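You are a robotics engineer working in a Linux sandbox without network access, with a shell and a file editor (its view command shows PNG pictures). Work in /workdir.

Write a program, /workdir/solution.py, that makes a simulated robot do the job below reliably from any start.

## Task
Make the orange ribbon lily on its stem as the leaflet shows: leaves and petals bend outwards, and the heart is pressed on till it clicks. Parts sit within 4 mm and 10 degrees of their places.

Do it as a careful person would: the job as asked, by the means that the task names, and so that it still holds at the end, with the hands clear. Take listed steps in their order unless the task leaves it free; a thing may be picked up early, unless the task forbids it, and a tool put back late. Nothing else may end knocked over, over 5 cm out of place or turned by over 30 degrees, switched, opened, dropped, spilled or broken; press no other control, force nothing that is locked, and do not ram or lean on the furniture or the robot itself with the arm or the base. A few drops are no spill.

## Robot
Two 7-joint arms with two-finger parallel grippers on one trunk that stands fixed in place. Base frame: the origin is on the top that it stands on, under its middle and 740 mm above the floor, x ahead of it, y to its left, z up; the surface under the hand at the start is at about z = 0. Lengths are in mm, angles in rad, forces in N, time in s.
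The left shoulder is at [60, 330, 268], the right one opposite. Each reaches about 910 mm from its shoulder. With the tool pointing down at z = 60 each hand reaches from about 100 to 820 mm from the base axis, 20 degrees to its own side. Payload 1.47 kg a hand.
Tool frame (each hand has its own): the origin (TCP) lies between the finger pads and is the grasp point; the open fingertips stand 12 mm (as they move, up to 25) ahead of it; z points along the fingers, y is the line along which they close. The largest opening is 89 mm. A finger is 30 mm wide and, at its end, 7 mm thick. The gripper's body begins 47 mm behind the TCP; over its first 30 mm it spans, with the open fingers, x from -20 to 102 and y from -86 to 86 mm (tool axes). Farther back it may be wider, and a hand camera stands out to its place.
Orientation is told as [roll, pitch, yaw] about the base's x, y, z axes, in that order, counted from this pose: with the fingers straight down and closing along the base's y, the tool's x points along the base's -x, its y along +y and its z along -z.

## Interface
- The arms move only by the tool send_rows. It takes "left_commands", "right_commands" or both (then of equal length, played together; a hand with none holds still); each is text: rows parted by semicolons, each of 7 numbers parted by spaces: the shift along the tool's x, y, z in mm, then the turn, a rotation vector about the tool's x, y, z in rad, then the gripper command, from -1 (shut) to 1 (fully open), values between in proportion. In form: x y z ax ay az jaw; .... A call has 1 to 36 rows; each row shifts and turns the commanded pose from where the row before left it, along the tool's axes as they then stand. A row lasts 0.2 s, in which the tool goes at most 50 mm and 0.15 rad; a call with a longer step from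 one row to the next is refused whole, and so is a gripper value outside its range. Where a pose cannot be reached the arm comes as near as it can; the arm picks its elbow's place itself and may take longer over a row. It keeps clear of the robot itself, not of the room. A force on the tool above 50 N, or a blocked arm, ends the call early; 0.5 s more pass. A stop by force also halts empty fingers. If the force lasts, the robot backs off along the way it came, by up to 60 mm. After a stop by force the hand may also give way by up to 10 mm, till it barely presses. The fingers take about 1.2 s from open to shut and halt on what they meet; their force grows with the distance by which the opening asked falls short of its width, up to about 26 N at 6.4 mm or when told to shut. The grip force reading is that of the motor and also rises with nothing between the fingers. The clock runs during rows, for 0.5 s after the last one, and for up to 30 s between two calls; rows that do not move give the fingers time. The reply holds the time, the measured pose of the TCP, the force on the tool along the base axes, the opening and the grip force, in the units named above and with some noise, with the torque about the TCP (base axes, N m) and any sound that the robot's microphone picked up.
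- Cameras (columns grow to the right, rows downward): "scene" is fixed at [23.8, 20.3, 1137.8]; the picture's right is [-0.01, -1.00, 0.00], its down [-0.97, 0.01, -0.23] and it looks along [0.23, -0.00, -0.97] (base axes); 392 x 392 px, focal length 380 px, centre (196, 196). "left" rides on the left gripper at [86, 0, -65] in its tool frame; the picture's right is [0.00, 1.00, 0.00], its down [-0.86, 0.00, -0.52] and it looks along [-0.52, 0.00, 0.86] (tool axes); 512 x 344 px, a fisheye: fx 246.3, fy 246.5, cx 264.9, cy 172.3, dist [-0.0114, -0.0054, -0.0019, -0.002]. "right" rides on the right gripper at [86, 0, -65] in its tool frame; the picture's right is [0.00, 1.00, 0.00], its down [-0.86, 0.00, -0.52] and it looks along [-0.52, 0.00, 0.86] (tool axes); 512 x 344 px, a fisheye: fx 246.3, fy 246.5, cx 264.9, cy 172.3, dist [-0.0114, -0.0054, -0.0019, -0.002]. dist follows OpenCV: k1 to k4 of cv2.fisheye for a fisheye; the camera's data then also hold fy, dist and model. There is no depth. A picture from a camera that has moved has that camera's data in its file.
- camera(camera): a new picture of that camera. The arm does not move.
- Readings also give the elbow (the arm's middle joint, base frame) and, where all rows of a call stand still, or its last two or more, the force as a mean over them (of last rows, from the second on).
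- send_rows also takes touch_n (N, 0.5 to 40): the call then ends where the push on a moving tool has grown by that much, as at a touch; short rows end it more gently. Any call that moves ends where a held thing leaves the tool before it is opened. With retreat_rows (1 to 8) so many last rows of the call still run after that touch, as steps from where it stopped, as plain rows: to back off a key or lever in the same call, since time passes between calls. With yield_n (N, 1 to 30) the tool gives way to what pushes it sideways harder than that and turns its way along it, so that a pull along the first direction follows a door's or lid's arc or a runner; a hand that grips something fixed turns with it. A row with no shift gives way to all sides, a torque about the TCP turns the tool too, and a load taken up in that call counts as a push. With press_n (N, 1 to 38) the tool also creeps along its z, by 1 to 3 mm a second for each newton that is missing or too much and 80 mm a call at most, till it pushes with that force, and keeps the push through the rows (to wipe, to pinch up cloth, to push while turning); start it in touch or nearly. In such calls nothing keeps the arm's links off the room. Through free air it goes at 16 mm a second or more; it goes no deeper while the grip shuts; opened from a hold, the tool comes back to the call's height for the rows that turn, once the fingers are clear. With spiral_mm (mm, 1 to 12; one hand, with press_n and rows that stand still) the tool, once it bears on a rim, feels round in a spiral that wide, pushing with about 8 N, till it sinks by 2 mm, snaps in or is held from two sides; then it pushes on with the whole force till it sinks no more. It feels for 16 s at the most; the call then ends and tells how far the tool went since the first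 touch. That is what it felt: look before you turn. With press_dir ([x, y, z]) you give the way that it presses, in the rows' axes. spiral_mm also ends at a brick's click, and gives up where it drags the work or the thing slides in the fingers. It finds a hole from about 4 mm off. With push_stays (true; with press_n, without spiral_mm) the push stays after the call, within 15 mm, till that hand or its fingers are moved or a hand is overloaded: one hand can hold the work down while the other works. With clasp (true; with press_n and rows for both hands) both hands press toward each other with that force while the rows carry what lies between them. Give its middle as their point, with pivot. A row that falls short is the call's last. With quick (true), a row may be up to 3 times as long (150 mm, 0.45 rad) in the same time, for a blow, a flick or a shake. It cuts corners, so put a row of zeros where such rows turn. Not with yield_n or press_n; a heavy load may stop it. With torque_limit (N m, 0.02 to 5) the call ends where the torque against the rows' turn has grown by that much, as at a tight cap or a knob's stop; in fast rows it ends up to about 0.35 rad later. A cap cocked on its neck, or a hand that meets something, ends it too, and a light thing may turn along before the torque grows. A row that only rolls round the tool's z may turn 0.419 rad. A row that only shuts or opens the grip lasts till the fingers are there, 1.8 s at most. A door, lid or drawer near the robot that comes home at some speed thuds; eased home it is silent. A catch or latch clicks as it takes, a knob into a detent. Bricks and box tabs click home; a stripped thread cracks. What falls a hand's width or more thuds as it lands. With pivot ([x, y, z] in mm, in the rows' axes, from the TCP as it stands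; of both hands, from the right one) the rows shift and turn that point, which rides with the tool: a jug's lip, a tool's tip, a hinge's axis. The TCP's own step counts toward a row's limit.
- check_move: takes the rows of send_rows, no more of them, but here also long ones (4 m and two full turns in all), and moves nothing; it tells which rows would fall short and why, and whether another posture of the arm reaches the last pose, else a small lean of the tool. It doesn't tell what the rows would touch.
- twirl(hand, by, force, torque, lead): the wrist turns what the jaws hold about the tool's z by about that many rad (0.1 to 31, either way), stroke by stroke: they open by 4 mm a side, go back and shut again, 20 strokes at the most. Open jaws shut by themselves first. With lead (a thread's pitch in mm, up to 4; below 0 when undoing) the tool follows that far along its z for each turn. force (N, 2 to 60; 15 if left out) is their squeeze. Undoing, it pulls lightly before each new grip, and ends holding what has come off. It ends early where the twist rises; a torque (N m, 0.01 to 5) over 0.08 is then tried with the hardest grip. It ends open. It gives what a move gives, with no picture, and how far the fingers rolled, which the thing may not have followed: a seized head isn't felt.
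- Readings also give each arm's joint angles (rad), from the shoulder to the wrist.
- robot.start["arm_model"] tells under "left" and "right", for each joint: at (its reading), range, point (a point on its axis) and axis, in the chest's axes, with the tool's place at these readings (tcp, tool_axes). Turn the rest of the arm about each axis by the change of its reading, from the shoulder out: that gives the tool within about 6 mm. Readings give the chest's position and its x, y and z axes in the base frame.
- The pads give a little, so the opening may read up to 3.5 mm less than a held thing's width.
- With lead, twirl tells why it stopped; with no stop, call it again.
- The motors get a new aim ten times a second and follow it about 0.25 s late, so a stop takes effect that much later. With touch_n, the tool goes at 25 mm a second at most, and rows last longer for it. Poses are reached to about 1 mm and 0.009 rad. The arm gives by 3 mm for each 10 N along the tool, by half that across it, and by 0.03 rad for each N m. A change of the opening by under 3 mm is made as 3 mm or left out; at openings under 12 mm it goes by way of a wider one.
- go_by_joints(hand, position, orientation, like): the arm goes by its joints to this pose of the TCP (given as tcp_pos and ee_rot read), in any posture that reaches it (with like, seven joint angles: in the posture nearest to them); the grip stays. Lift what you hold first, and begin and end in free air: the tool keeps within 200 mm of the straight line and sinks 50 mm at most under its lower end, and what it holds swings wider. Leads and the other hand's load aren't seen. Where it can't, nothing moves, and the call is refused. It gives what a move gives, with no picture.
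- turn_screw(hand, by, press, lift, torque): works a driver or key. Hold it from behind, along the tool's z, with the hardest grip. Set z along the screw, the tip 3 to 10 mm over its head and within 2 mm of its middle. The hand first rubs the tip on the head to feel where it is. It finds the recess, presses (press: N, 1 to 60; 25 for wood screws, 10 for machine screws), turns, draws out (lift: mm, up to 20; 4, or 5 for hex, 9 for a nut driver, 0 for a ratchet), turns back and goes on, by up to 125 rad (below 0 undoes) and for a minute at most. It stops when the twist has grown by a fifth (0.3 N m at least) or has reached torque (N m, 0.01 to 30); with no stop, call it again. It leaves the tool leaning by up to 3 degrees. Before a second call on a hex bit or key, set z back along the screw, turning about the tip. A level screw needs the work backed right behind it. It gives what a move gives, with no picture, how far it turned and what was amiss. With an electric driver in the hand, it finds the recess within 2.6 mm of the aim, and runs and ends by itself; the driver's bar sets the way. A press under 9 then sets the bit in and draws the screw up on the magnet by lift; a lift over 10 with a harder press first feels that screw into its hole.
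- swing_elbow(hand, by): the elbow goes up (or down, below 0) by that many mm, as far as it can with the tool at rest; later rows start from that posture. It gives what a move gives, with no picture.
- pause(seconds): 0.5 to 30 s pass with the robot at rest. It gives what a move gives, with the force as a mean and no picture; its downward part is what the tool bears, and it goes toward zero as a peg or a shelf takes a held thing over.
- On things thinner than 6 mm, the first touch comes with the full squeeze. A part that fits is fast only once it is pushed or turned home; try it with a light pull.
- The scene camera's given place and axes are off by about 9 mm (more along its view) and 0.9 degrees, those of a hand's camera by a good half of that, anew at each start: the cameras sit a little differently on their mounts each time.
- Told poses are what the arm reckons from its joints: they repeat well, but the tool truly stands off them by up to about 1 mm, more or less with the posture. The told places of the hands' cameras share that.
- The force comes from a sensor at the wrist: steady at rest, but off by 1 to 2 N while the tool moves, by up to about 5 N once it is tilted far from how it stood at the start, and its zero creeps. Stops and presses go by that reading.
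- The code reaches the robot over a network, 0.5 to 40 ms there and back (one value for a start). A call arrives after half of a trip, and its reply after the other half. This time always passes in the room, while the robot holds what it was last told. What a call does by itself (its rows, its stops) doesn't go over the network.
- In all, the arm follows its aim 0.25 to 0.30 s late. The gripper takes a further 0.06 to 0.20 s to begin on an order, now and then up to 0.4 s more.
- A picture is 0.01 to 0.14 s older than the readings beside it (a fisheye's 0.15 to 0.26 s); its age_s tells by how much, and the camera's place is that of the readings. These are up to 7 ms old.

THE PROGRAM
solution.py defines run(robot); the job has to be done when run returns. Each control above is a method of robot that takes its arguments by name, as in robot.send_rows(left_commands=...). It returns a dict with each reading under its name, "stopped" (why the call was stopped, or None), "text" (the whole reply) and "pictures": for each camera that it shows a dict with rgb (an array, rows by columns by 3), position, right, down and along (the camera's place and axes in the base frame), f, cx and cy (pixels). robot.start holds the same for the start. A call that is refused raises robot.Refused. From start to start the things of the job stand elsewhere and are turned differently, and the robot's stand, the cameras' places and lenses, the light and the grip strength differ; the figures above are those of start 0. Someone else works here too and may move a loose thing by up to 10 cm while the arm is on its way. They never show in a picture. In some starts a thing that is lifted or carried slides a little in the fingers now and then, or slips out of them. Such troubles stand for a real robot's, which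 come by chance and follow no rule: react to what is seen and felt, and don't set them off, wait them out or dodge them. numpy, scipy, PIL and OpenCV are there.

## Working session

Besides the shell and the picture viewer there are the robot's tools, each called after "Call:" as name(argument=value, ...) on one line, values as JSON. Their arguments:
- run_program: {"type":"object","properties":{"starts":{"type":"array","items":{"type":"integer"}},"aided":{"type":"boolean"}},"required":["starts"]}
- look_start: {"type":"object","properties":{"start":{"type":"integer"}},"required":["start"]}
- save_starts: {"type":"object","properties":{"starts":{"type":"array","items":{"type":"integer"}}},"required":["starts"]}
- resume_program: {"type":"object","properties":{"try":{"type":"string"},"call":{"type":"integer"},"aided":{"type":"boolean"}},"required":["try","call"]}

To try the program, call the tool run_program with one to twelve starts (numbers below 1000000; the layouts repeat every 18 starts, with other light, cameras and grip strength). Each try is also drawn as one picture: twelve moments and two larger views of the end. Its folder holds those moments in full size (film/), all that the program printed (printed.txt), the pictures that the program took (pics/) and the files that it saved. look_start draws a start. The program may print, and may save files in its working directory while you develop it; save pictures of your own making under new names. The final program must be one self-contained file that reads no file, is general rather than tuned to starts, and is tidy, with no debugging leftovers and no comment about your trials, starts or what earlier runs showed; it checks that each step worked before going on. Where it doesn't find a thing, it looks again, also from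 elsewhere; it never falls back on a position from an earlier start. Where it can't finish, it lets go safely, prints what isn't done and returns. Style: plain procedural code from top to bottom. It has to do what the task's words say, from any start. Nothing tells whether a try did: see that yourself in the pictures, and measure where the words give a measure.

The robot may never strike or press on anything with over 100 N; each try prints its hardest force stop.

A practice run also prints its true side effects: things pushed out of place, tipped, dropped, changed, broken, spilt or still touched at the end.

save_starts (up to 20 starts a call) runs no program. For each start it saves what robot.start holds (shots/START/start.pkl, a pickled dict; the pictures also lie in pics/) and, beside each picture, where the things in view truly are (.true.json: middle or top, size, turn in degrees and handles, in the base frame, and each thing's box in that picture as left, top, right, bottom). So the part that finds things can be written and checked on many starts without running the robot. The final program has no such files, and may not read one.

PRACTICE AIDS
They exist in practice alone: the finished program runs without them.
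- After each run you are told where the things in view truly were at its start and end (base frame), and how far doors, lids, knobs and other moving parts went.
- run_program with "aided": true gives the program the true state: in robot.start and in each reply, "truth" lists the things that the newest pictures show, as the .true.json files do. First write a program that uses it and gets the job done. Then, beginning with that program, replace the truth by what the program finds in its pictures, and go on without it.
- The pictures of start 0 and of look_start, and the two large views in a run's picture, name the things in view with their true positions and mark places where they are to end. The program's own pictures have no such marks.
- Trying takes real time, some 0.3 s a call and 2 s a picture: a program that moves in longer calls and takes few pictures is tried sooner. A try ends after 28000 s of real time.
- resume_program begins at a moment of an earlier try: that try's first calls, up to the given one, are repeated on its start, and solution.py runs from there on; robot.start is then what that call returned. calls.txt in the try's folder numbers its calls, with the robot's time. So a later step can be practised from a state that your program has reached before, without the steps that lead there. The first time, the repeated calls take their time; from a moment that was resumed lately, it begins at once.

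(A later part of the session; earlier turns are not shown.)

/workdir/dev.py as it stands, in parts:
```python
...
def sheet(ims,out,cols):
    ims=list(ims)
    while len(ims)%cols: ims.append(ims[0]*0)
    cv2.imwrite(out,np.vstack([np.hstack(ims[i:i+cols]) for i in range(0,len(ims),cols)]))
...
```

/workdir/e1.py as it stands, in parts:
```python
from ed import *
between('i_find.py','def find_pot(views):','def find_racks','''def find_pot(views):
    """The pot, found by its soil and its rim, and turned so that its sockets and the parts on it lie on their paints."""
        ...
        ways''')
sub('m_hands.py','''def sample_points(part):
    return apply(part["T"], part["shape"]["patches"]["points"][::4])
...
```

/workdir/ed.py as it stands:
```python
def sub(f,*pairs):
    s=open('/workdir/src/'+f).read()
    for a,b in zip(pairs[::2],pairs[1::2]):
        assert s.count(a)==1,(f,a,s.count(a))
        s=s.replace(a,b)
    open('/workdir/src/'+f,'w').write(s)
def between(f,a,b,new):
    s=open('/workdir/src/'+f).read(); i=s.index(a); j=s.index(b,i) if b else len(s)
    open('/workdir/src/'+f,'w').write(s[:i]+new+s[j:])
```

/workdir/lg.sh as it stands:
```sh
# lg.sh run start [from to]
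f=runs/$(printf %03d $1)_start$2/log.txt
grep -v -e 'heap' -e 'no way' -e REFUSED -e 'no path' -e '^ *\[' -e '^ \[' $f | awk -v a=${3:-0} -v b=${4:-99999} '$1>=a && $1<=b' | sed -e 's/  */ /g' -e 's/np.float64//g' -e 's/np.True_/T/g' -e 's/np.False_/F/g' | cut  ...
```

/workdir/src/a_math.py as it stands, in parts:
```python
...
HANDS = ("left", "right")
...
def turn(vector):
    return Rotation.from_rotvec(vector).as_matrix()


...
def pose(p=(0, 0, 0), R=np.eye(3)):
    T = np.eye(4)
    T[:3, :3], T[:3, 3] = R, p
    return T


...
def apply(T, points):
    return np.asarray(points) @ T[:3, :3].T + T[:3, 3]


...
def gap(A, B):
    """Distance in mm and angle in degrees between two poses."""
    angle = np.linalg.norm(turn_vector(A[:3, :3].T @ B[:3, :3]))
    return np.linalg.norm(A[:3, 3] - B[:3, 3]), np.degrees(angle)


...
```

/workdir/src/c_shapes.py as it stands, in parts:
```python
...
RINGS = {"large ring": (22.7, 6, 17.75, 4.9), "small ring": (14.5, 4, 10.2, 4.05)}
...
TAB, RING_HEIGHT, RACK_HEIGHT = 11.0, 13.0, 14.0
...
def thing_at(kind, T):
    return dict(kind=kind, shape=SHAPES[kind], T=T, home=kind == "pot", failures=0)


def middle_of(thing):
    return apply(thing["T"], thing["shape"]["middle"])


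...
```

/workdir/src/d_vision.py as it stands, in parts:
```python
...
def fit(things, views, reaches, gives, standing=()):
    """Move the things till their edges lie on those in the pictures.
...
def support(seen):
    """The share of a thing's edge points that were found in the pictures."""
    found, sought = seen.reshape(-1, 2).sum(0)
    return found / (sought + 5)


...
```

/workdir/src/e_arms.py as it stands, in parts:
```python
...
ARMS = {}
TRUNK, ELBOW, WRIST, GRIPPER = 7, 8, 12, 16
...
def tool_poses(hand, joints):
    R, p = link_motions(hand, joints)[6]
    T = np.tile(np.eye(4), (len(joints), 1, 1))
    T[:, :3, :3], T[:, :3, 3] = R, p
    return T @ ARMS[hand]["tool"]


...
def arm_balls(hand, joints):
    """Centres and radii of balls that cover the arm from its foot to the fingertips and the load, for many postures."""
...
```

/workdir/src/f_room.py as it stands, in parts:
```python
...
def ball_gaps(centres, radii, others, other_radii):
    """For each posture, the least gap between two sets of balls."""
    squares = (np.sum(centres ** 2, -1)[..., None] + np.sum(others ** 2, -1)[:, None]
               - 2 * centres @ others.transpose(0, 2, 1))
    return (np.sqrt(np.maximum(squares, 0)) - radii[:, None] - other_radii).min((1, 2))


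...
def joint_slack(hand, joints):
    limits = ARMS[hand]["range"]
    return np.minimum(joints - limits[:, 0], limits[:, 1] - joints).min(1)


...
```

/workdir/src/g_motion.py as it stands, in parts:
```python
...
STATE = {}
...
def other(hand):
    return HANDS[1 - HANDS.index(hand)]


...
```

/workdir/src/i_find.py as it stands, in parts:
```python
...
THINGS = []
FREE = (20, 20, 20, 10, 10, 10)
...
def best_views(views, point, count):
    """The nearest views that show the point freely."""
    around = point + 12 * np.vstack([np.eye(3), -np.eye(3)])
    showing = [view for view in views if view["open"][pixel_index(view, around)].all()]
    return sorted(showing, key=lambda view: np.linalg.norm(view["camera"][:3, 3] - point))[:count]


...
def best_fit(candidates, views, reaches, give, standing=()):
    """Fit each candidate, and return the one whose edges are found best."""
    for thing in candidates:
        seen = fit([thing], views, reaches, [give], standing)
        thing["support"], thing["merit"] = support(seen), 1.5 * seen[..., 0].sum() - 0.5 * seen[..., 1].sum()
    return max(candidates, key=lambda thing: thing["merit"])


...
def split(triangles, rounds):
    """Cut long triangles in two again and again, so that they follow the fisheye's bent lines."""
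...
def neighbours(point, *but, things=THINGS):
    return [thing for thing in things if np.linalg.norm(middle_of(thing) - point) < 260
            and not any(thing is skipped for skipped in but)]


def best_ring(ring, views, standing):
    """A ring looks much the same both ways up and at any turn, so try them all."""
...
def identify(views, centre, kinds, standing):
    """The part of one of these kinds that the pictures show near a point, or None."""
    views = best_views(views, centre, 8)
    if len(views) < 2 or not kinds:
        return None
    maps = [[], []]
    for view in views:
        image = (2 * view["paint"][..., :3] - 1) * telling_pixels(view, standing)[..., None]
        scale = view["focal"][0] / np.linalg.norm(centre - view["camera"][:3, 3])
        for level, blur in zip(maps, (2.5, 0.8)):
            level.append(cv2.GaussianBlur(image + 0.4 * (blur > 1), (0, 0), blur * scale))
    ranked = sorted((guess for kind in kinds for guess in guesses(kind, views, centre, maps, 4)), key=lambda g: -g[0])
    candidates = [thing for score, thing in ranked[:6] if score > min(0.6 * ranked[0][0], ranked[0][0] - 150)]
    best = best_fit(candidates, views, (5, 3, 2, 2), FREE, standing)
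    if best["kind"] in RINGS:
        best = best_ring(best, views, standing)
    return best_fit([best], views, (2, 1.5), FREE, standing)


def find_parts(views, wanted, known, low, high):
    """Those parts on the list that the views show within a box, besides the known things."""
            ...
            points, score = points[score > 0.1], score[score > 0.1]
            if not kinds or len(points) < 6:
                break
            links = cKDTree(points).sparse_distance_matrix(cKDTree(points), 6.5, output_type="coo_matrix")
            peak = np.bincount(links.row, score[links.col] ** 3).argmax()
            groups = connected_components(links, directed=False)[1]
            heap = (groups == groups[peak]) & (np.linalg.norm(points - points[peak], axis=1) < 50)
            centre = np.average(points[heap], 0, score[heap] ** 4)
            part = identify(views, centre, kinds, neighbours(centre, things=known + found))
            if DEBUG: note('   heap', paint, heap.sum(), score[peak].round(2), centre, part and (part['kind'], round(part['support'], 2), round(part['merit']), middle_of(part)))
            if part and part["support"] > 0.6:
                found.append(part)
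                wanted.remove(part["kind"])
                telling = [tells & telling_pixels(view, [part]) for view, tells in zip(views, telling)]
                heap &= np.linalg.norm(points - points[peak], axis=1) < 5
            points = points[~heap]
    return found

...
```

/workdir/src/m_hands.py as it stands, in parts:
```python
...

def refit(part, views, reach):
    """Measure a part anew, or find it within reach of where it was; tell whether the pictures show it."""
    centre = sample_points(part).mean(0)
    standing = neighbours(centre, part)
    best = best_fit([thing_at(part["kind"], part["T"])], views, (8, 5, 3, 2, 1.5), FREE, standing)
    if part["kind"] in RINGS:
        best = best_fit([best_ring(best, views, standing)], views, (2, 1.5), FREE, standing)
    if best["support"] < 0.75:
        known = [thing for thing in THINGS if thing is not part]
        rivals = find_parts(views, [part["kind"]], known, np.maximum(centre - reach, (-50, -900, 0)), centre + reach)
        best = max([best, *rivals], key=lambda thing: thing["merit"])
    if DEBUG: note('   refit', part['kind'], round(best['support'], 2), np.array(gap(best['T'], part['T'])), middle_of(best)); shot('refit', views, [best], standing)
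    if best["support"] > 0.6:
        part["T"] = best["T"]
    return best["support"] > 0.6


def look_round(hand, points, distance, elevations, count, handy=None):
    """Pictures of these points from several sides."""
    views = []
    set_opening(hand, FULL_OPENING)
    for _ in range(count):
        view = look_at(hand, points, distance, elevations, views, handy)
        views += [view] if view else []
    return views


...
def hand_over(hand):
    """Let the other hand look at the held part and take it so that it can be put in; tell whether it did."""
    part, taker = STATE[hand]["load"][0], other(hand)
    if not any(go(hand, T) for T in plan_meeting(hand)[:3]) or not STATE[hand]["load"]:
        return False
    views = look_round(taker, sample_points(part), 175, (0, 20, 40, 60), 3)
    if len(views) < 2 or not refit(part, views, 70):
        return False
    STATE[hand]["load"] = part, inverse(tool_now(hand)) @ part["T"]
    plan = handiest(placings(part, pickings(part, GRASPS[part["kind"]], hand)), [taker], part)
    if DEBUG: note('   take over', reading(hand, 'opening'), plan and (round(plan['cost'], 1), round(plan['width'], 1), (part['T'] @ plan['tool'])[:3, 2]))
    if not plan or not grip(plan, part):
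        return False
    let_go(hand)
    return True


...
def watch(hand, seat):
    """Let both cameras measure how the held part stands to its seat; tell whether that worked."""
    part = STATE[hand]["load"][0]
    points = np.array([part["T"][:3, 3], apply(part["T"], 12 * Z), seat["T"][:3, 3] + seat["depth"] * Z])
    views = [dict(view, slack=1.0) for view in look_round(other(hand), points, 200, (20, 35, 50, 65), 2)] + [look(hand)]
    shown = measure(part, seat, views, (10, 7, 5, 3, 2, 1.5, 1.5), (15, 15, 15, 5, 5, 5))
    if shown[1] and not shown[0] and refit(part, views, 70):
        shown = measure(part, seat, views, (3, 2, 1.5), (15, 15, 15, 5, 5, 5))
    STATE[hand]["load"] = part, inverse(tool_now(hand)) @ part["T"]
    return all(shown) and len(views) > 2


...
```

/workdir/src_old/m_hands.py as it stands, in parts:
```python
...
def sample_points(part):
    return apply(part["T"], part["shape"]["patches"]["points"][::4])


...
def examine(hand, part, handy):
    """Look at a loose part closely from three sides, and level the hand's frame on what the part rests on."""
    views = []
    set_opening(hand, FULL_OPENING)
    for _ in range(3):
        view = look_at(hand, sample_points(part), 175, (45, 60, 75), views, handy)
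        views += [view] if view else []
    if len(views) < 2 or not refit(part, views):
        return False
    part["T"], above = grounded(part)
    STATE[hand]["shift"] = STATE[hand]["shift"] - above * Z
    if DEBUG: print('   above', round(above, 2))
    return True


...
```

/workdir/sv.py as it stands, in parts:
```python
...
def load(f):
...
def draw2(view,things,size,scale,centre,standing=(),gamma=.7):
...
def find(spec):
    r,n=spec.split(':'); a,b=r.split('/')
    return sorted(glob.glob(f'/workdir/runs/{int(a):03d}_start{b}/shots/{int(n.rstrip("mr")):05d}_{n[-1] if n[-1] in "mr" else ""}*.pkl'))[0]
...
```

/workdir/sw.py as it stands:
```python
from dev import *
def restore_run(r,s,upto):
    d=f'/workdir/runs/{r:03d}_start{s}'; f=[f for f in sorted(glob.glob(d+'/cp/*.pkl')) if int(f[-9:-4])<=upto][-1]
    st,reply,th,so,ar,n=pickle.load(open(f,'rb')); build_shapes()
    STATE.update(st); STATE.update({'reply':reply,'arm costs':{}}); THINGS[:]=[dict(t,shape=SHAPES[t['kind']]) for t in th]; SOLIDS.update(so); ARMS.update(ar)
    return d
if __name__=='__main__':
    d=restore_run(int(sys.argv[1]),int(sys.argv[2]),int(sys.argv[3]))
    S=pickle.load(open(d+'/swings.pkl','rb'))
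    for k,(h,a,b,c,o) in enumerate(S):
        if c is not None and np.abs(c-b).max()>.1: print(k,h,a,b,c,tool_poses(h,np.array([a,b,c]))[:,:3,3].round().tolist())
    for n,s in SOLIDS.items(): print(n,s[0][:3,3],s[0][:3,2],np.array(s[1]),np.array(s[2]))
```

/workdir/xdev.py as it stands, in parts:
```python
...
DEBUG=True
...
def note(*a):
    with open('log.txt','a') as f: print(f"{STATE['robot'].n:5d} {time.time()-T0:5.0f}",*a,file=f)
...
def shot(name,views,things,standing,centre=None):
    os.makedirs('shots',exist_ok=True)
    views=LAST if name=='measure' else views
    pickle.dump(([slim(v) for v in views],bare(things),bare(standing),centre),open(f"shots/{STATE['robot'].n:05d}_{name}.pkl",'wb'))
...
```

```bash
cd /workdir; cat > sw3.py <<'EOF'
from sw import *
import glob
rows=[]
for d in sorted(glob.glob(f'runs/{int(sys.argv[1]):03d}_start*')):
    restore_run(int(sys.argv[1]),int(d.split('start')[1]),100); S=pickle.load(open(d+'/swings.pkl','rb'))
    for h in HANDS: STATE[h]['load']=None; STATE[h]['opening']=89
    for k,(h,a,b,c,o) in enumerate(S):
        STATE['reply'][other(h)+'_joint angles']=o
        way=np.linspace(a,b,12); C,r=arm_balls(h,way); O,ro=arm_balls(other(h),o[None])
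        own=ball_gaps(C[:,WRIST:],r[WRIST:],C[:,:TRUNK],r[:TRUNK]); mut=ball_gaps(C[:,5:],r[5:],O,ro)
        fore=ball_gaps(C[:,GRIPPER:],r[GRIPPER:],C[:,ELBOW:WRIST],r[ELBOW:WRIST])
        T=tool_poses(h,way); tr=T[:,:3,3]
        dev=-1 if c is None else np.abs(c-b).max()
        rows.append((dev,h,a,b,own.min(),own[-1],mut.min(),fore.min(),np.linalg.norm(tr-np.linspace(tr[0],tr[-1],12),axis=1).max(),tr[-1],joint_slack(h,b[None])[0]))
pickle.dump(rows,open('cache/sw.pkl','wb'))
print(ARMS['left']['range'].T)
ok=[r for r in rows if 0<=r[0]<.4]
B=np.array([r[3] for r in ok]); print(len(ok),'ok q2 pct',np.percentile(B[:,1],[0,.5,2,5,50]),'q4',np.percentile(B[:,3],[0,1,95,99,100]),'q6',np.percentile(B[:,5],[0,1,5,95,99,100]))
for j,n in zip((4,5,6,7,8),('own','ownend','mut','fore','astray')): print(n,np.percentile([r[j] for r in ok],[0,1,5,50,99]))
bad=[r for r in rows if not 0<=r[0]<.4]; print(len(bad),sum(r[0]<0 for r in bad))
seen=[]
for r in bad:
    if any(np.abs(r[3]-s).max()<.45 for s in seen): continue
    seen.append(r[3])
    if len(seen)<50: print(f'{r[0]:.1f}',r[1][0],' '.join(f'{v:.1f}' for v in r[2]),'>',' '.join(f'{v:.1f}' for v in r[3]),'|',*(round(v) for v in r[4:9]),r[9].round().astype(int))
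print(len(seen))
EOF
python sw3.py 13
```

```text
[[-3.05 -2.02 -3.05 -0.05 -3.05 -1.66 -3.05]
 [ 3.05  2.06  3.05  3.16  3.05  3.11  3.05]]
2572 ok q2 pct [-1.89 -1.54 -1.2  -0.95 -0.34] q4 [0.55 1.03 2.88 3.   3.04] q6 [-1.54 -1.28 -0.95  1.88  2.09  2.68]
own [ 12.29  20.29  31.81 148.04 261.39]
ownend [ 12.29  24.3   44.55 167.58 263.27]
mut [-10.6   -2.55   5.18 134.17 532.98]
fore [ -7.17  45.54  56.41 109.15 148.57]
astray [  0.03   0.56   2.18  31.61 114.75]
202 144
-1.0 l 0.6 -0.2 0.1 2.4 0.8 0.7 0.3 > 1.0 -0.7 -0.5 2.5 1.8 0.1 -0.2 | 166 166 195 149 60 [476 144 385]
-1.0 r -1.2 0.4 1.8 2.6 1.3 0.6 -0.4 > -1.8 1.0 1.2 2.3 1.7 1.4 -0.6 | 151 207 293 120 119 [ 542 -477  336]
-1.0 r -1.2 0.2 0.9 2.4 2.8 -0.6 1.8 > -0.7 -0.3 0.5 2.3 2.3 0.5 0.5 | 112 214 261 112 110 [ 616 -384  381]
-1.0 r -1.2 0.2 0.9 2.4 2.8 -0.6 1.8 > -1.0 -0.0 0.7 2.4 2.6 -0.1 1.1 | 112 169 306 112 29 [ 499 -507  161]
-1.0 l 0.2 0.1 0.8 2.1 -1.7 0.7 0.5 > 0.3 0.1 1.1 2.4 -0.6 0.2 1.2 | 189 189 23 146 34 [ 133 -178  150]
0.5 l -0.1 -0.9 0.9 2.8 -2.3 -0.7 0.8 > -0.4 -1.0 0.7 2.2 -1.1 -0.1 1.2 | 71 225 46 109 95 [387 -10 619]
4.5 l 1.7 -0.8 -0.3 2.7 2.5 -0.9 1.9 > 1.6 -1.8 -0.2 2.6 2.6 -0.7 2.0 | 69 88 18 95 36 [203 191 466]
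-1.0 l 0.1 -1.2 0.9 2.7 -2.5 -1.0 1.4 > 0.2 -1.1 0.9 2.9 -2.4 -1.0 1.5 | 23 23 111 89 2 [101 161 122]
3.9 l 0.6 0.1 -0.6 2.2 -1.2 -0.6 0.1 > 1.5 -0.9 -1.1 2.6 -1.7 -1.5 -0.1 | 120 120 172 46 114 [182 194 564]
-1.0 l 0.2 -0.6 1.0 2.7 -2.5 -0.9 0.1 > 0.3 -0.8 0.9 2.8 -2.5 -0.9 0.3 | 18 18 99 93 1 [ 74 155 119]
-1.0 l -0.8 -0.2 0.9 2.7 -2.4 -1.0 0.6 > -0.2 -0.6 1.0 2.8 -2.3 -1.0 0.6 | 27 27 176 86 5 [ 97 143 121]
-1.0 l 0.5 -1.3 1.0 2.8 -2.3 -1.1 1.3 > 0.6 -1.0 1.0 3.0 -2.1 -1.1 0.9 | 28 28 133 83 6 [-41 165  98]
-1.0 l -0.4 -0.7 1.0 2.8 -1.9 -0.8 -2.0 > 0.5 -0.6 0.6 2.8 -0.9 -0.3 -1.3 | 75 99 22 99 35 [205 -94 279]
-1.0 l 0.4 -0.6 0.6 2.8 -1.0 -0.3 -1.3 > 1.5 -0.8 -0.9 2.8 2.5 1.0 1.5 | 93 93 22 134 108 [360   0 380]
-1.0 l 0.4 -0.6 0.6 2.8 -1.0 -0.3 -1.3 > 1.0 -0.7 -0.2 2.8 0.8 0.3 0.1 | 96 96 22 134 86 [322  21 277]
-1.0 l -1.2 -0.6 1.2 2.5 1.8 -0.9 -1.9 > -0.4 -0.4 0.7 2.3 1.1 0.3 -0.6 | 146 212 142 95 91 [567 168 388]
1.0 r -0.4 -0.8 0.6 2.4 -1.4 0.1 0.6 > -0.5 -1.2 0.3 2.2 -2.1 0.3 1.4 | 189 231 86 146 48 [ 313 -256  789]
-1.0 l 0.9 1.0 -2.3 2.7 -1.9 -0.2 1.3 > 1.0 1.5 -2.5 2.5 -1.5 0.3 1.1 | 113 169 308 138 52 [172 634 630]
-1.0 l 0.1 -0.8 0.9 2.8 -2.1 -0.7 1.9 > 0.8 -0.8 0.3 2.7 -1.5 0.1 1.6 | 70 116 184 108 48 [248 -43 369]
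-1.0 l 0.4 -0.1 0.3 2.4 1.0 0.4 1.7 > 0.2 -1.0 0.9 3.0 1.1 -0.0 1.8 | 35 35 25 136 36 [381 139 303]
0.5 r -0.0 -0.8 0.4 2.8 0.6 1.0 2.1 > 0.3 -1.2 0.3 2.4 0.2 1.1 2.1 | 108 204 16 118 32 [ 248 -115  505]
0.7 r 0.9 -0.8 -0.4 2.4 -0.3 1.6 -0.1 > 1.4 -1.2 -0.5 2.2 0.5 1.9 1.0 | 110 129 73 84 47 [  86 -194  491]
1.4 r 0.7 -0.9 -0.3 2.2 0.7 2.2 0.5 > 1.3 -1.4 -0.2 2.1 0.2 1.8 -0.4 | 124 198 114 58 24 [  90 -264  556]
0.6 r -0.1 -1.0 -0.3 1.9 0.7 2.4 -1.5 > 0.5 -1.3 -0.1 1.9 0.9 2.2 -1.2 | 144 216 220 38 23 [ -58 -195  588]
-1.0 r -0.3 0.3 1.9 1.8 1.6 -1.2 -0.2 > -0.8 0.4 1.8 2.8 1.9 -0.8 -0.4 | 68 68 243 69 90 [ 293 -246   65]
-1.0 r -0.9 0.6 2.0 2.7 2.2 -0.8 -0.5 > -1.0 -0.2 2.1 2.4 1.3 -0.3 -0.4 | 83 199 233 106 47 [435  51 219]
-1.0 r 0.3 -0.1 -0.2 2.0 -1.0 0.5 -0.7 > -0.1 -0.4 0.1 1.9 -2.1 -0.5 -1.4 | 226 226 525 123 79 [ 517 -148  562]
2.4 l 0.4 -0.3 -0.3 2.2 -1.4 0.1 -2.0 > 0.6 -1.1 -0.4 2.1 -1.0 1.3 -2.5 | 225 237 283 100 90 [382 520 552]
0.9 l 0.3 -1.0 -0.5 2.1 -0.4 1.9 -2.6 > 0.9 -1.4 -0.3 2.7 -0.8 1.0 -1.8 | 116 116 313 57 60 [361 268 424]
0.5 l 0.1 0.1 -0.5 2.3 0.1 1.0 0.5 > 0.7 -0.0 -0.8 2.4 -0.5 1.0 -2.0 | 196 196 531 127 6 [427 425 121]
-1.0 l -0.5 -0.4 0.5 2.6 0.8 0.9 2.6 > -0.1 -1.0 0.6 2.1 -0.9 1.1 -1.1 | 158 240 110 114 84 [362 214 654]
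-1.0 l -1.5 -0.6 1.1 2.8 -2.4 -0.8 1.3 > -0.7 -0.4 0.9 2.4 -1.1 0.2 0.5 | 54 191 413 105 76 [563 194 281]
-1.0 l -0.2 -0.2 1.0 2.0 0.2 1.2 -2.0 > -1.9 0.7 1.5 2.4 -1.0 0.9 -2.8 | 188 188 81 110 104 [431 459  72]
-1.0 l 0.4 -0.5 0.7 2.8 -2.2 -0.3 -2.6 > 1.6 -0.5 -0.6 2.5 -0.6 0.4 -2.7 | 70 169 50 120 111 [333 -51 278]
-1.0 l 0.4 -0.5 0.7 2.8 -2.2 -0.3 -2.6 > 0.9 -0.5 0.0 2.7 -1.4 0.1 -2.7 | 70 136 48 120 31 [259 -76 298]
0.7 r 0.6 -0.2 0.1 1.5 0.8 0.8 -1.8 > 1.1 -0.6 0.0 2.1 1.3 -0.1 -2.0 | 241 241 76 131 45 [331  39 684]
2.4 r 0.1 -0.7 0.4 2.3 0.1 1.5 1.1 > 0.6 -1.3 0.1 2.0 0.2 0.7 0.6 | 155 248 15 112 93 [ 148 -193  791]
3.7 r 1.6 -0.6 0.3 1.3 2.0 -1.4 -1.8 > 1.5 -0.8 0.0 2.1 0.9 -0.3 -1.4 | 198 245 218 61 83 [167 -20 835]
1.4 r 1.3 -0.7 -0.0 2.5 -0.1 1.0 -0.9 > 1.4 -1.3 -0.3 2.2 0.2 1.2 -1.0 | 174 231 60 127 38 [ 165 -133  609]
-1.0 r 0.3 -0.3 -0.1 0.9 0.5 1.4 -2.2 > 0.5 -1.0 -0.2 0.7 0.5 1.5 -2.6 | 253 253 329 83 61 [-148 -375  930]
0.9 r 0.4 -0.6 -0.1 0.8 0.5 1.5 -2.4 > 1.5 -1.6 -0.3 2.4 1.0 0.9 -1.0 | 198 198 354 92 53 [  74 -254  718]
0.4 l 0.1 0.1 0.5 1.6 -0.7 1.2 -0.6 > -0.6 -0.0 0.6 1.4 -0.8 0.7 -0.4 | 262 263 488 132 33 [686 405 646]
-1.0 l -0.2 0.0 0.2 1.4 -0.8 0.7 -0.4 > -0.3 -0.2 0.6 2.0 -1.4 -0.2 0.0 | 255 255 424 141 67 [575  10 500]
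-1.0 l -0.3 -0.2 0.6 2.0 -1.3 -0.2 -0.1 > -0.4 -0.2 0.9 2.2 -1.6 -0.7 0.2 | 196 196 260 112 22 [366 -80 345]
-1.0 l 2.3 -0.4 -1.2 2.8 -1.1 0.2 -2.4 > 1.6 -0.1 -0.8 2.3 -1.6 -0.5 -2.2 | 106 200 155 116 42 [ 282 -137  289]
0.6 r -0.6 -0.6 0.0 2.3 -1.9 -0.7 0.2 > -0.5 -1.0 -0.8 1.9 -2.8 -0.6 0.2 | 178 204 51 111 76 [  83 -696  592]
1.5 r 1.5 -1.2 -0.1 2.5 1.9 0.0 -2.5 > 1.5 -1.8 -0.4 2.1 1.8 0.6 -2.9 | 177 247 71 118 96 [ 211 -578  828]
-1.0 r -1.2 0.5 1.0 0.7 -0.3 1.5 -1.2 > -1.2 0.7 1.3 0.7 0.3 1.1 -0.8 | 252 252 270 106 34 [ 674 -575  674]
1.3 r -0.6 -0.4 -0.3 2.5 1.5 1.6 -2.2 > 1.5 -1.9 -0.8 2.7 0.5 0.7 -1.5 | 137 137 35 87 107 [ 241 -208  581]
133
```

```bash
cd /workdir; grep -v heap runs/013_start2/log.txt | awk '$1>261 && $1<=401' | sed -e 's/  */ /g' -e 's/np.float64//g' | grep -v REFUSED | cut -c1-190 | head -50;  echo; sh lg.sh 13 0 255 389 200
```

```text
 275 399 refit short leaf 0.87 [0.51 2.27] [ 388.55 -335.08 3.25]
 275 399 above -0.21
 275 404 plan ('right', False, (7.6), (4.9), array([-0., -0., -1.]))
 282 410 still there short leaf 0.74 [103. 134.] [-0.22 -0.21 0.16]
 287 412 at grasp [ 0.18 -0.02 -0.36] [ 0.09 0.17 -0.08] 13.1 13.0
 288 413 gripped [ 0.1 0.19 -0.06] 3.8 4.9 25.4
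 289 414 holding right 3.8 None
 304 436 refit short leaf 0.19 [1.99 7.08] [194.92 -23.4 160.16]
 304 436 holding right 3.8 None
 312 449 no path left [ 0.25 -0.95 0.44 2.65 -2.31 -0.88 -0.81] [ 0.29 -0.36 0.09 2.16 0.69 1.76 1.75] (array([11.41, 44.77]), array([ 65.47, 190.17]))
 332 468 refit short leaf 0.24 [ 2.12 10.93] [202.16 36.23 296.66]
 332 468 holding right 3.8 None
 348 487 refit short leaf 0.24 [3. 7.73] [437.19 -85.83 160.58]
 348 487 holding right 3.8 None
 371 508 refit short leaf 0.2 [2.19 3.32] [197.04 -24.72 160.33]
 371 508 holding right 3.8 None
 389 526 refit short leaf 0.32 [ 2.96 11.73] [434.91 -86.26 159.6 ]
 401 537 laid down [ 97.16 -113. 5.16]

 271 374 refit short leaf 0.87 [0.98 1.08] [ 301.03 -429.64 3.09]
 271 374 above -0.24
 271 384 plan ('right', False, (8.1), (5.0), array([ 0., -0., -1.]))
 276 388 still there short leaf 0.91 [166. 177.] [-0.04 -0.1 -0.01]
 281 390 at grasp [-0.2 0.28 -0.01] [0.18 0.04 0.12] 12.3 13.0
 282 391 gripped [0.19 0.02 0.12] 4.0 5.0 23.2
 283 392 holding right 4.0 None
 302 418 refit short leaf 0.25 [1.16 9.85] [370.02 -83.48 150.81]
 302 418 holding right 4.0 None
 317 436 refit short leaf 0.18 [2.43 6.7 ] [370.49 -84.54 149.62]
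 317 436 holding right 4.0 None
 317 438 holding right 4.0 None
 337 457 refit short leaf 0.85 [ 3.22 25.12] [ 432.23 -204.64 140. ]
 337 459 take over 4.0 ((8.3), (20.3), array([ 0.05, -0.89, -0.46]))
 346 466 still there short leaf 0.8 [72. 85.] [0.65 0.08 0.02]
 351 469 at grasp [ 0.56 -0.21 -0.38] [-0.16 -0.25 0.11] 26.8 27.0
 352 470 gripped [-0.31 -0.77 1.18] 20.9 20.3 25.7
 354 472 holding left 20.9 5.5
 364 480 still there pot 0.8 [782. 978.] [ 1.34 -0.07 -0.28]
 375 492 measure 0.58 0.66 [ 113. 118. 146. 1205. 1087. 1231.] part [-2.33 3.5 -2.56] 4.4 seat [ 0.71 -0.35 -0.51] 0.1
 375 493 refit short leaf 0.52 [3.46 2.89] [329.3 87.7 122.86]
 377 495 still there pot 0.8 [782. 976.] [ 0.41 0.1 -0.19]
 388 507 STOPPED send_rows stopped in row 6 (left hand): the force on the tool changed by as much as was asked; the commanded pose now lies on the row's line, as far a
 388 507 laid down [ 51.46 139.89 34.21]
```

```bash
cd /workdir; python sv.py 50 300 13/2:304 13/2:332 13/2:348 13/0:302 13/0:317 13/0:337 13/0:375m 13/0:375r
```

```text
(no output)
```

View /workdir/v/a.png

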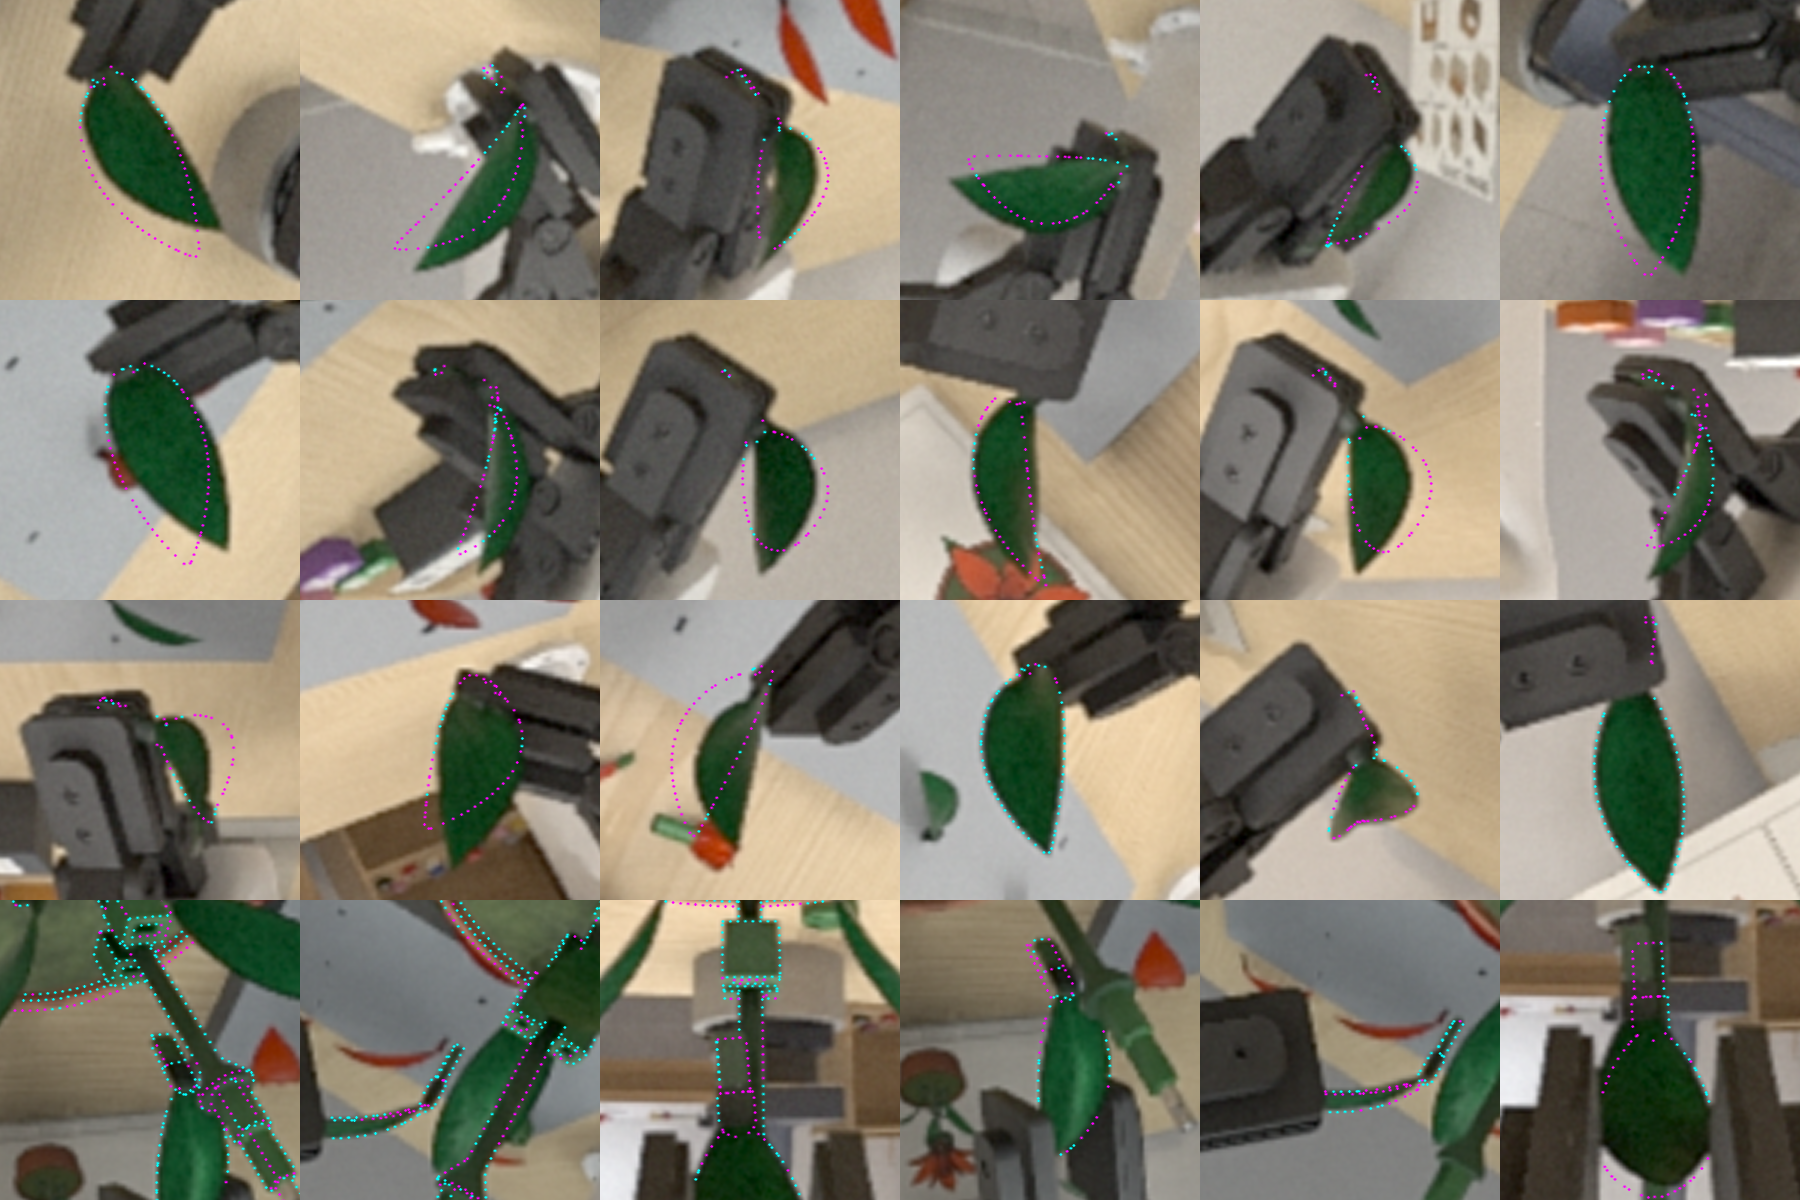

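```bash
cd /workdir; cat > e2.py <<'EOF'
from ed import *
sub('i_find.py','''    """The part of one of these kinds that the pictures show near a point, or None."""
    views = best_views(views, centre, 8)
    if len(views) < 2 or not kinds:
        return None
''','''    """The part of one of these kinds that best explains what the pictures show near a point."""
''','''            part = identify(views, centre, kinds, neighbours(centre, things=known + found))
''','''            near = best_views(views, centre, 8)
            part = len(near) > 1 and identify(near, centre, kinds, neighbours(centre, things=known + found))
''')
between('m_hands.py','def refit(part','def look_round','''def refit(part, views, reach=0):
    """Measure a part anew, or find it within reach of where it was; tell whether the pictures show it."""
    centre = sample_points(part).mean(0)
    standing = neighbours(centre, part)
    best = best_fit([thing_at(part["kind"], part["T"])], views, (8, 5, 3, 2, 1.5), FREE, standing)
    if part["kind"] in RINGS:
        best = best_fit([best_ring(best, views, standing)], views, (2, 1.5), FREE, standing)
    if best["support"] < 0.8:
        rivals = [identify(views, centre, [part["kind"]], standing)]
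        for nudge in STATE["chance"].normal(0, 1, (6, 2, 3)):
            rivals.append(thing_at(part["kind"], pose(centre + 2 * nudge[0], turn(0.1 * nudge[1])) @ pose(-centre) @ part["T"]))
        best = max(best, best_fit(rivals, views, (5, 3, 2, 1.5), FREE, standing), key=lambda thing: thing["merit"])
    if best["support"] < 0.6 and reach:
        known = [thing for thing in THINGS if thing is not part]
        rivals = find_parts(views, [part["kind"]], known, np.maximum(centre - reach, (-50, -900, 0)), centre + reach)
        best = max([best, *rivals], key=lambda thing: thing["merit"])
    if DEBUG: note('   refit', part['kind'], round(best['support'], 2), np.array(gap(best['T'], part['T'])), middle_of(best)); shot('refit', views, [best], standing)
    if best["support"] > 0.6:
        part["T"] = best["T"]
    return best["support"] > 0.6


''')
sub('m_hands.py','not refit(part, views, 70):\n        return False','not refit(part, views):\n        return False','and refit(part, views, 70):','and refit(part, views):')
EOF
python e2.py; cat > t7.py <<'EOF'
from sv import *
STATE['chance']=np.random.default_rng(0); ims=[]
for spec in sys.argv[1:]:
    views,things,standing,centre=load(find(spec)); THINGS[:]=standing; p=thing_at(things[0]['kind'],things[0]['T']); t=time.time()
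    ok=refit(p,views); s=fit([p],views,(1.5,),[FREE],standing); print(spec,ok,round(support(s),2),np.array(gap(p['T'],things[0]['T'])),round(time.time()-t,1))
    ims+=[cv2.resize(draw2(v,[p],50,2.5,middle_of(p),standing),(250,250)) for v in views[:3]]
sheet(ims,'v/a.png',6)
EOF
export OMP_NUM_THREADS=1 OPENBLAS_NUM_THREADS=1; python t7.py 13/2:304 13/2:332 13/2:348 13/2:371 13/2:389 13/0:302 13/0:317 13/0:375r; for s in 0 1 2 3 6 7; do sh lg.sh 13 $s | grep -E 'refit [a-z]+ [a-z]+ 0\.[0-6]' | awk -v s=$s '{printf "13/%s:%sr(%s %s %s) ", s,$1,$4,$5,$6}'; done
```

```text
13/2:304 True 0.77 [ 2.95 18.08] 0.7
13/2:332 True 0.75 [ 3.61 14.63] 0.6
13/2:348 True 0.75 [ 1.11 18.82] 0.7
13/2:371 True 0.78 [ 1.1  23.51] 0.7
13/2:389 True 0.69 [ 3.88 14.62] 0.7
13/0:302 True 0.66 [ 3.3  14.38] 0.7
13/0:317 False 0.19 [0.11 0.32] 0.7
13/0:375r False 0.39 [0.31 0.84] 0.8
13/0:302r(short leaf 0.25) 13/0:317r(short leaf 0.18) 13/0:375r(short leaf 0.52) 13/0:1158r(wide petal 0.18) 13/0:1178r(wide petal 0.1) 13/0:1197r(wide petal 0.21) 13/0:1214r(wide petal 0.15) 13/1:130r(long leaf 0.11) 13/1:148r(long leaf 0.1) 13/1:163r(long leaf 0.13) 13/1:179r(long leaf 0.11) 13/1:264r(long leaf 0.36) 13/1:288r(long leaf 0.39) 13/1:310r(long leaf 0.36) 13/1:401r(long leaf 0.68) 13/1:671r(large ring 0.69) 13/1:795r(small ring 0.49) 13/1:818r(small ring 0.38) 13/1:838r(small ring 0.46) 13/1:859r(small ring 0.4) 13/1:882r(small ring 0.44) 13/2:304r(short leaf 0.19) 13/2:332r(short leaf 0.24) 13/2:348r(short leaf 0.24) 13/2:371r(short leaf 0.2) 13/2:389r(short leaf 0.32) 13/2:513r(short leaf 0.26) 13/2:527r(short leaf 0.26) 13/2:543r(short leaf 0.19) 13/2:557r(short leaf 0.25) 13/2:578r(short leaf 0.18) 13/2:641r(short leaf 0.67) 13/2:691r(short leaf 0.46) 13/2:703r(short leaf 0.45) 13/2:717r(short leaf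 0.38) 13/3:470r(large ring 0.16) 13/6:121r(long leaf 0.55) 13/6:135r(long leaf 0.64) 13/6:301r(short leaf 0.31) 13/6:332r(short leaf 0.24) 13/6:348r(short leaf 0.23) 13/6:366r(short leaf 0.17) 13/6:563r(large ring 0.69) 13/6:1235r(wide petal 0.12) 
```

```bash
cd /workdir; export OMP_NUM_THREADS=1 OPENBLAS_NUM_THREADS=1; python t7.py 13/0:317r 13/0:375r 13/0:1158r 13/1:130r 13/1:264r 13/1:795r 13/1:838r 13/2:691r 13/3:470r 13/6:121r 
```

```text
13/0:317r False 0.19 [0.11 0.32] 0.7
13/0:375r False 0.39 [0.31 0.84] 0.8
13/0:1158r True 0.83 [10.17 58.51] 0.7
13/1:130r False 0.12 [0.13 0.42] 0.6
13/1:264r True 0.72 [8.52 8.1 ] 0.6
13/1:795r True 0.51 [0.89 2.75] 2.2
13/1:838r False 0.46 [0.05 0.2 ] 2.3
13/2:691r False 0.41 [0.19 0.11] 0.6
13/3:470r False 0.16 [0.02 0.21] 1.9
13/6:121r True 0.75 [0.75 4.24] 0.7
```

View /workdir/v/a.png

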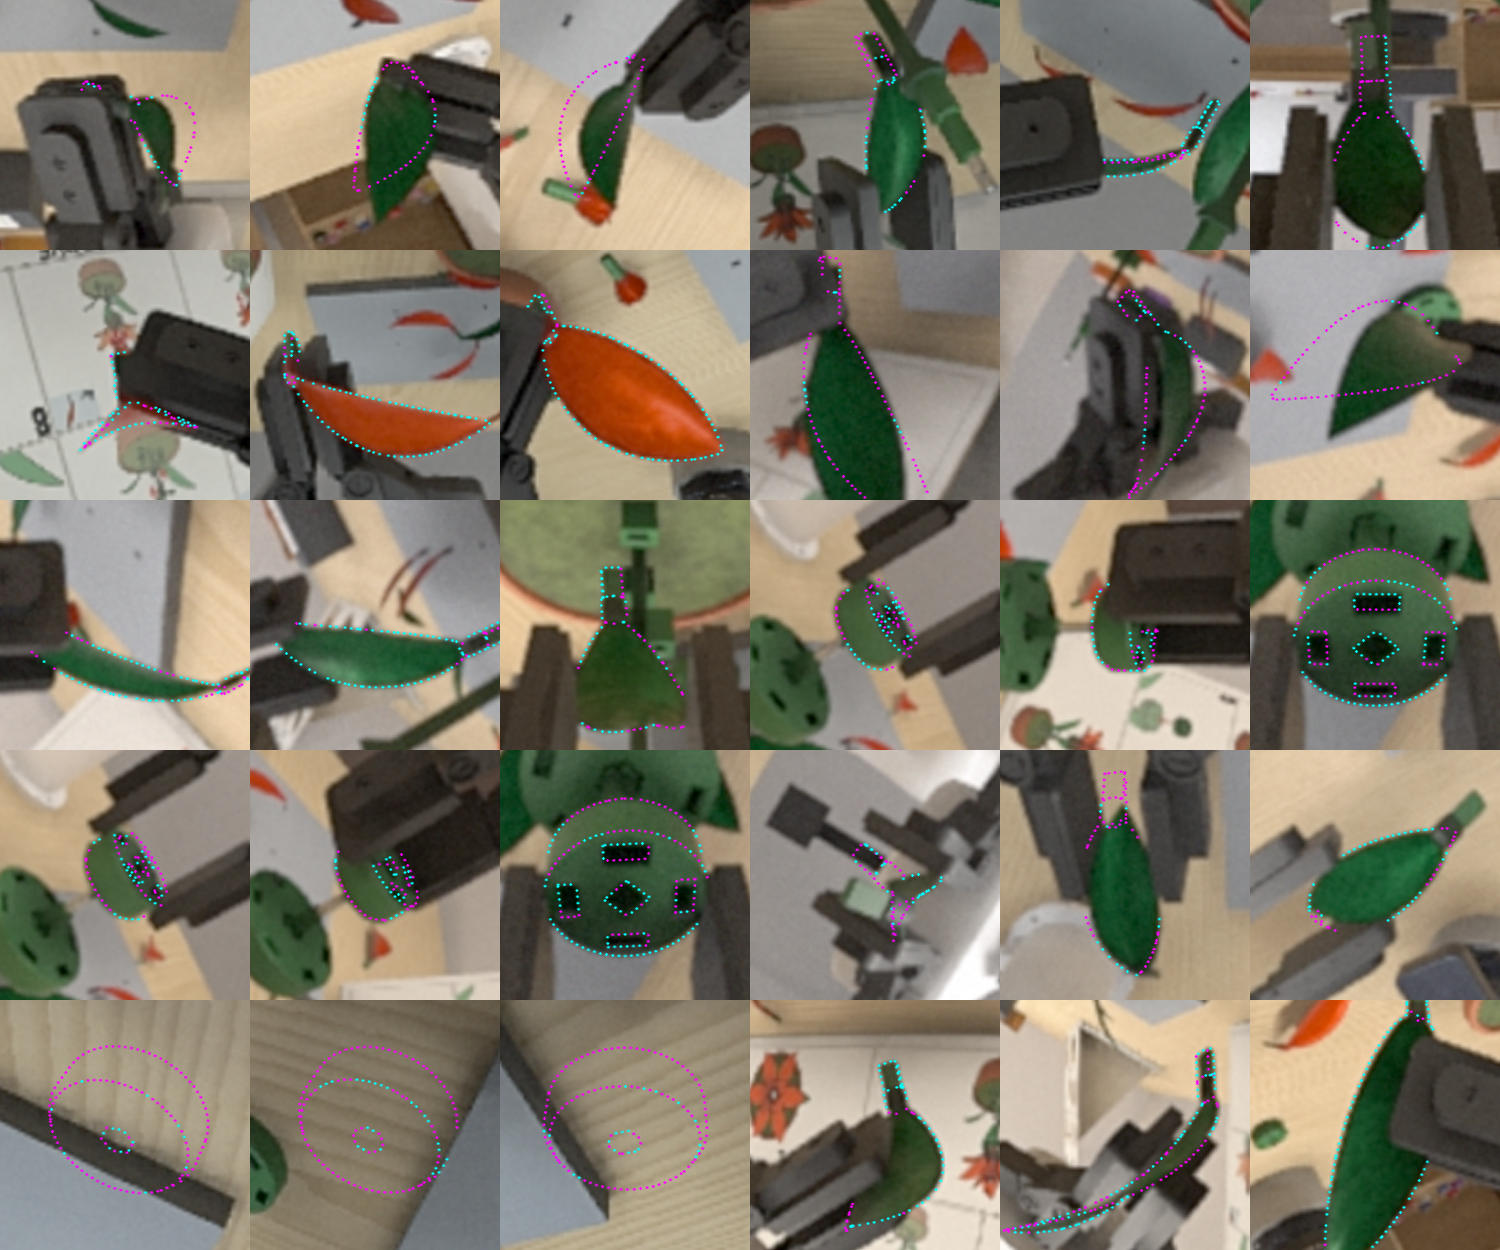

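```bash
cd /workdir; cat > e2.py <<'EOF'
from ed import *
between('m_hands.py','def refit(part','def look_round','''def refit(part, views, reach=0):
    """Measure a part anew, or find it within reach of where it was; tell whether the pictures show it."""
    kind, centre = part["kind"], sample_points(part).mean(0)
    standing = neighbours(centre, part)
    best = best_fit([thing_at(kind, part["T"])], views, (8, 5, 3, 2, 1.5), FREE, standing)
    if kind in RINGS:
        best = best_fit([best_ring(best, views, standing)], views, (2, 1.5), FREE, standing)
    if best["support"] < 0.8:
        rivals = [identify(views, centre, [kind], standing)]
        for pivot, spread in itertools.product((centre, apply(part["T"], TAB * Z)), np.linspace(0.05, 0.35, 20)):
            shift, rotation = STATE["chance"].normal(0, 1, (2, 3))
            rivals.append(thing_at(kind, pose(pivot + 1.5 * shift, turn(spread * rotation)) @ pose(-pivot) @ part["T"]))
        best_fit(rivals, views, (10, 7, 5, 3), FREE, standing)
        rivals = sorted(rivals, key=lambda thing: -thing["merit"])[:4]
        best = best_fit([best, *rivals], views, (5, 3, 2, 1.5), FREE, standing)
    if best["support"] < 0.6 and reach:
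        known = [thing for thing in THINGS if thing is not part]
        rivals = find_parts(views, [kind], known, np.maximum(centre - reach, (-50, -900, 0)), centre + reach)
        best = max([best, *rivals], key=lambda thing: thing["merit"])
    if DEBUG: note('   refit', part['kind'], round(best['support'], 2), np.array(gap(best['T'], part['T'])), middle_of(best)); shot('refit', views, [best], standing)
    if best["support"] > 0.6:
        part["T"] = best["T"]
    return best["support"] > 0.6


''')
EOF
python e2.py; export OMP_NUM_THREADS=1 OPENBLAS_NUM_THREADS=1; python t7.py 13/0:317r 13/0:375r 13/0:302r 13/1:130r 13/1:148r 13/1:163r 13/1:264r 13/1:288r 13/2:691r 13/2:641r 13/2:513r 13/2:543r 13/6:301r 13/6:366r 13/0:1178r 13/0:1214r; sed -n 1,200p shp.py | head -70
```

```text
13/0:317r True 0.69 [ 3.81 19.03] 2.2
13/0:375r True 0.57 [4.23 6.28] 2.5
13/0:302r True 0.66 [ 3.32 14.38] 2.2
13/1:130r False 0.12 [0.13 0.42] 1.7
13/1:148r True 0.65 [ 3.01 25.99] 1.7
13/1:163r True 0.74 [ 3.55 26.16] 1.6
13/1:264r True 0.75 [8.59 7.89] 1.9
13/1:288r True 0.7 [9.55 8.97] 2.0
13/2:691r False 0.41 [0.19 0.11] 1.5
13/2:641r True 0.7 [6.17 7.77] 2.1
13/2:513r False 0.23 [0.13 0.55] 2.0
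13/2:543r True 0.89 [ 3.18 37.6 ] 1.7
13/6:301r True 0.68 [ 1.19 11.49] 2.2
13/6:366r True 0.77 [ 0.73 19.6 ] 2.2
13/0:1178r True 0.87 [ 8.94 64.82] 2.7
13/0:1214r True 0.85 [ 9.44 63.42] 2.3
from off import *
from scipy.interpolate import CubicSpline
def blade(p,paint=RED):
    s=(1-np.cos(np.linspace(0,np.pi,19)))/2*.5+.5*np.linspace(0,1,19)
    fine=np.linspace(0,1,201); a=np.radians(p['a0']+(p['a1']-p['a0'])*fine+4*p['a2']*fine*(1-fine))
    way=np.column_stack([np.sin(a),0*a,np.cos(a)]); sp=np.vstack([[0,0,0],np.cumsum((way[1:]+way[:-1])/2,0)/200*p['L']])+[p['x0'],0,p['z0']]
    c=np.array([np.interp(s,fine,k) for k in sp.T]).T; ang=np.interp(s,fine,a); n=np.column_stack([-np.cos(ang),0*ang,np.sin(ang)])
    w=CubicSpline([0,.1,.28,.5,.72,.9,1],[p['w%d'%i] for i in range(7)])(s)
    v=np.linspace(-1,1,7)
    cup=p['cup']*w+p['cup2']*w*w/15
    loops=c[:,None]+w[:,None,None]*v[None,:,None]*Y+cup[:,None,None]*(abs(v)**p['m'])[None,:,None]*n[:,None]
    tab=box([-p['tx'],-p['ty'],0],[p['tx'],p['ty'],p['tz']],GREEN)
    collar=loft([polygon(1,z,12)*[k*p['cx'],k*p['cy'],1] for z,k in((p['tz'],1),(p['cz'],1),(p['cz']+p['ct'],.4))],paint)
    return [loft(loops,paint,False),tab,collar]
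def lying(tip,foot,roll=0):
    pass
def at(sh,c,yaw,tilt):
    R=(spin(Z,yaw)@spin(Y,tilt))[:3,:3]; return pose(np.array(c)-R@sh['middle'],R)
def told(T,sh):
    R=T[:3,:3]; e=Rotation.from_matrix(R).as_euler('ZYX',degrees=True); W=apply(T,sh['V'])
    return f"c {apply(T,sh['middle']).round(2)} foot {T[:3,3].round(2)} ypr {e.round(2)} zmin {W[:,2].min():.2f}"
RACK=triangles_of([(mesh([box([0,-600,-5],[700,600,14])]),np.eye(4))])
NONE=np.zeros((0,3,3))
ALL=[v for r in('006_start0','006_start18') for h in HANDS for v in baviews(r,h)]
def tagged(tag,run,hand=None): return [v for v in ALL if v['tag']==tag and v['run']==run and hand in(None,v['hand'])]
RUNS=('006_start0','006_start18')
def pot(p):
    out=[lathe([(p['rb'],0),(p['rm'],p['zm']),(p['R'],p['zm']+.01),(p['R'],p['zt']),(p['ri'],p['zt']),(p['ri'],p['zs'])],CLAY,48),
     lathe([(p['rs'],p['zs']),(p['rs'],p['zc0']),(p['rc'],p['zc1']),(p['rc'],p['zc'])],PLAIN,16),
     lathe([(p['rh'],p['zc']),(p['rh'],p['zh'])],PLAIN,6,p['ph']),lathe([(p['rq'],p['zh']),(p['rq'],p['zq'])],PLAIN,4,p['pq']),lathe([(p['rp'],p['zq']),(p['rp'],p['zp']-1),(p['rp']-.8,p['zp'])],PLAIN,12)]
    for a,r,z0,z,k in((0,p['r1'],p['zs'],p['z1'],'1'),(180,p['r1'],p['zs'],p['z1'],'1'),(90,p['r2'],p['z20'],p['z2'],'2'),(270,p['r2'],p['z21'],p['z3'],'2')):
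        out+=[placed(spin(Z,a),box([r-p['bx'+k],-p['by'+k],z0],[r+p['bx'+k],p['by'+k],z])),placed(spin(Z,a),mark(oblong(r,0,p['sx'],p['sy'],z+.05)))]
    return out
def ring(p):
    n=p['n']; out=[lathe([(p['R'],0),(p['R'],p['h'])],GREEN,36),mark(polygon(p['rh'],p['h']+.05,n,.5 if n==6 else 0))]
    return out+[placed(spin(Z,360/n*k),mark(oblong(p['r'],0,p['sx'],p['sy'],p['h']+.05))) for k in range(n)]
def heart(p):
    return [lathe([(p['rt'],0),(p['rt'],p['z0']+1)],GREEN,16),lathe([(p['r0'],p['z0']),(p['r1'],p['z0']+4),(p['r2'],p['z0']+10),(p['r3'],p['z0']+16),(p['r4'],p['z1']-2),(p['r5'],p['z1'])],RED,16)]
```

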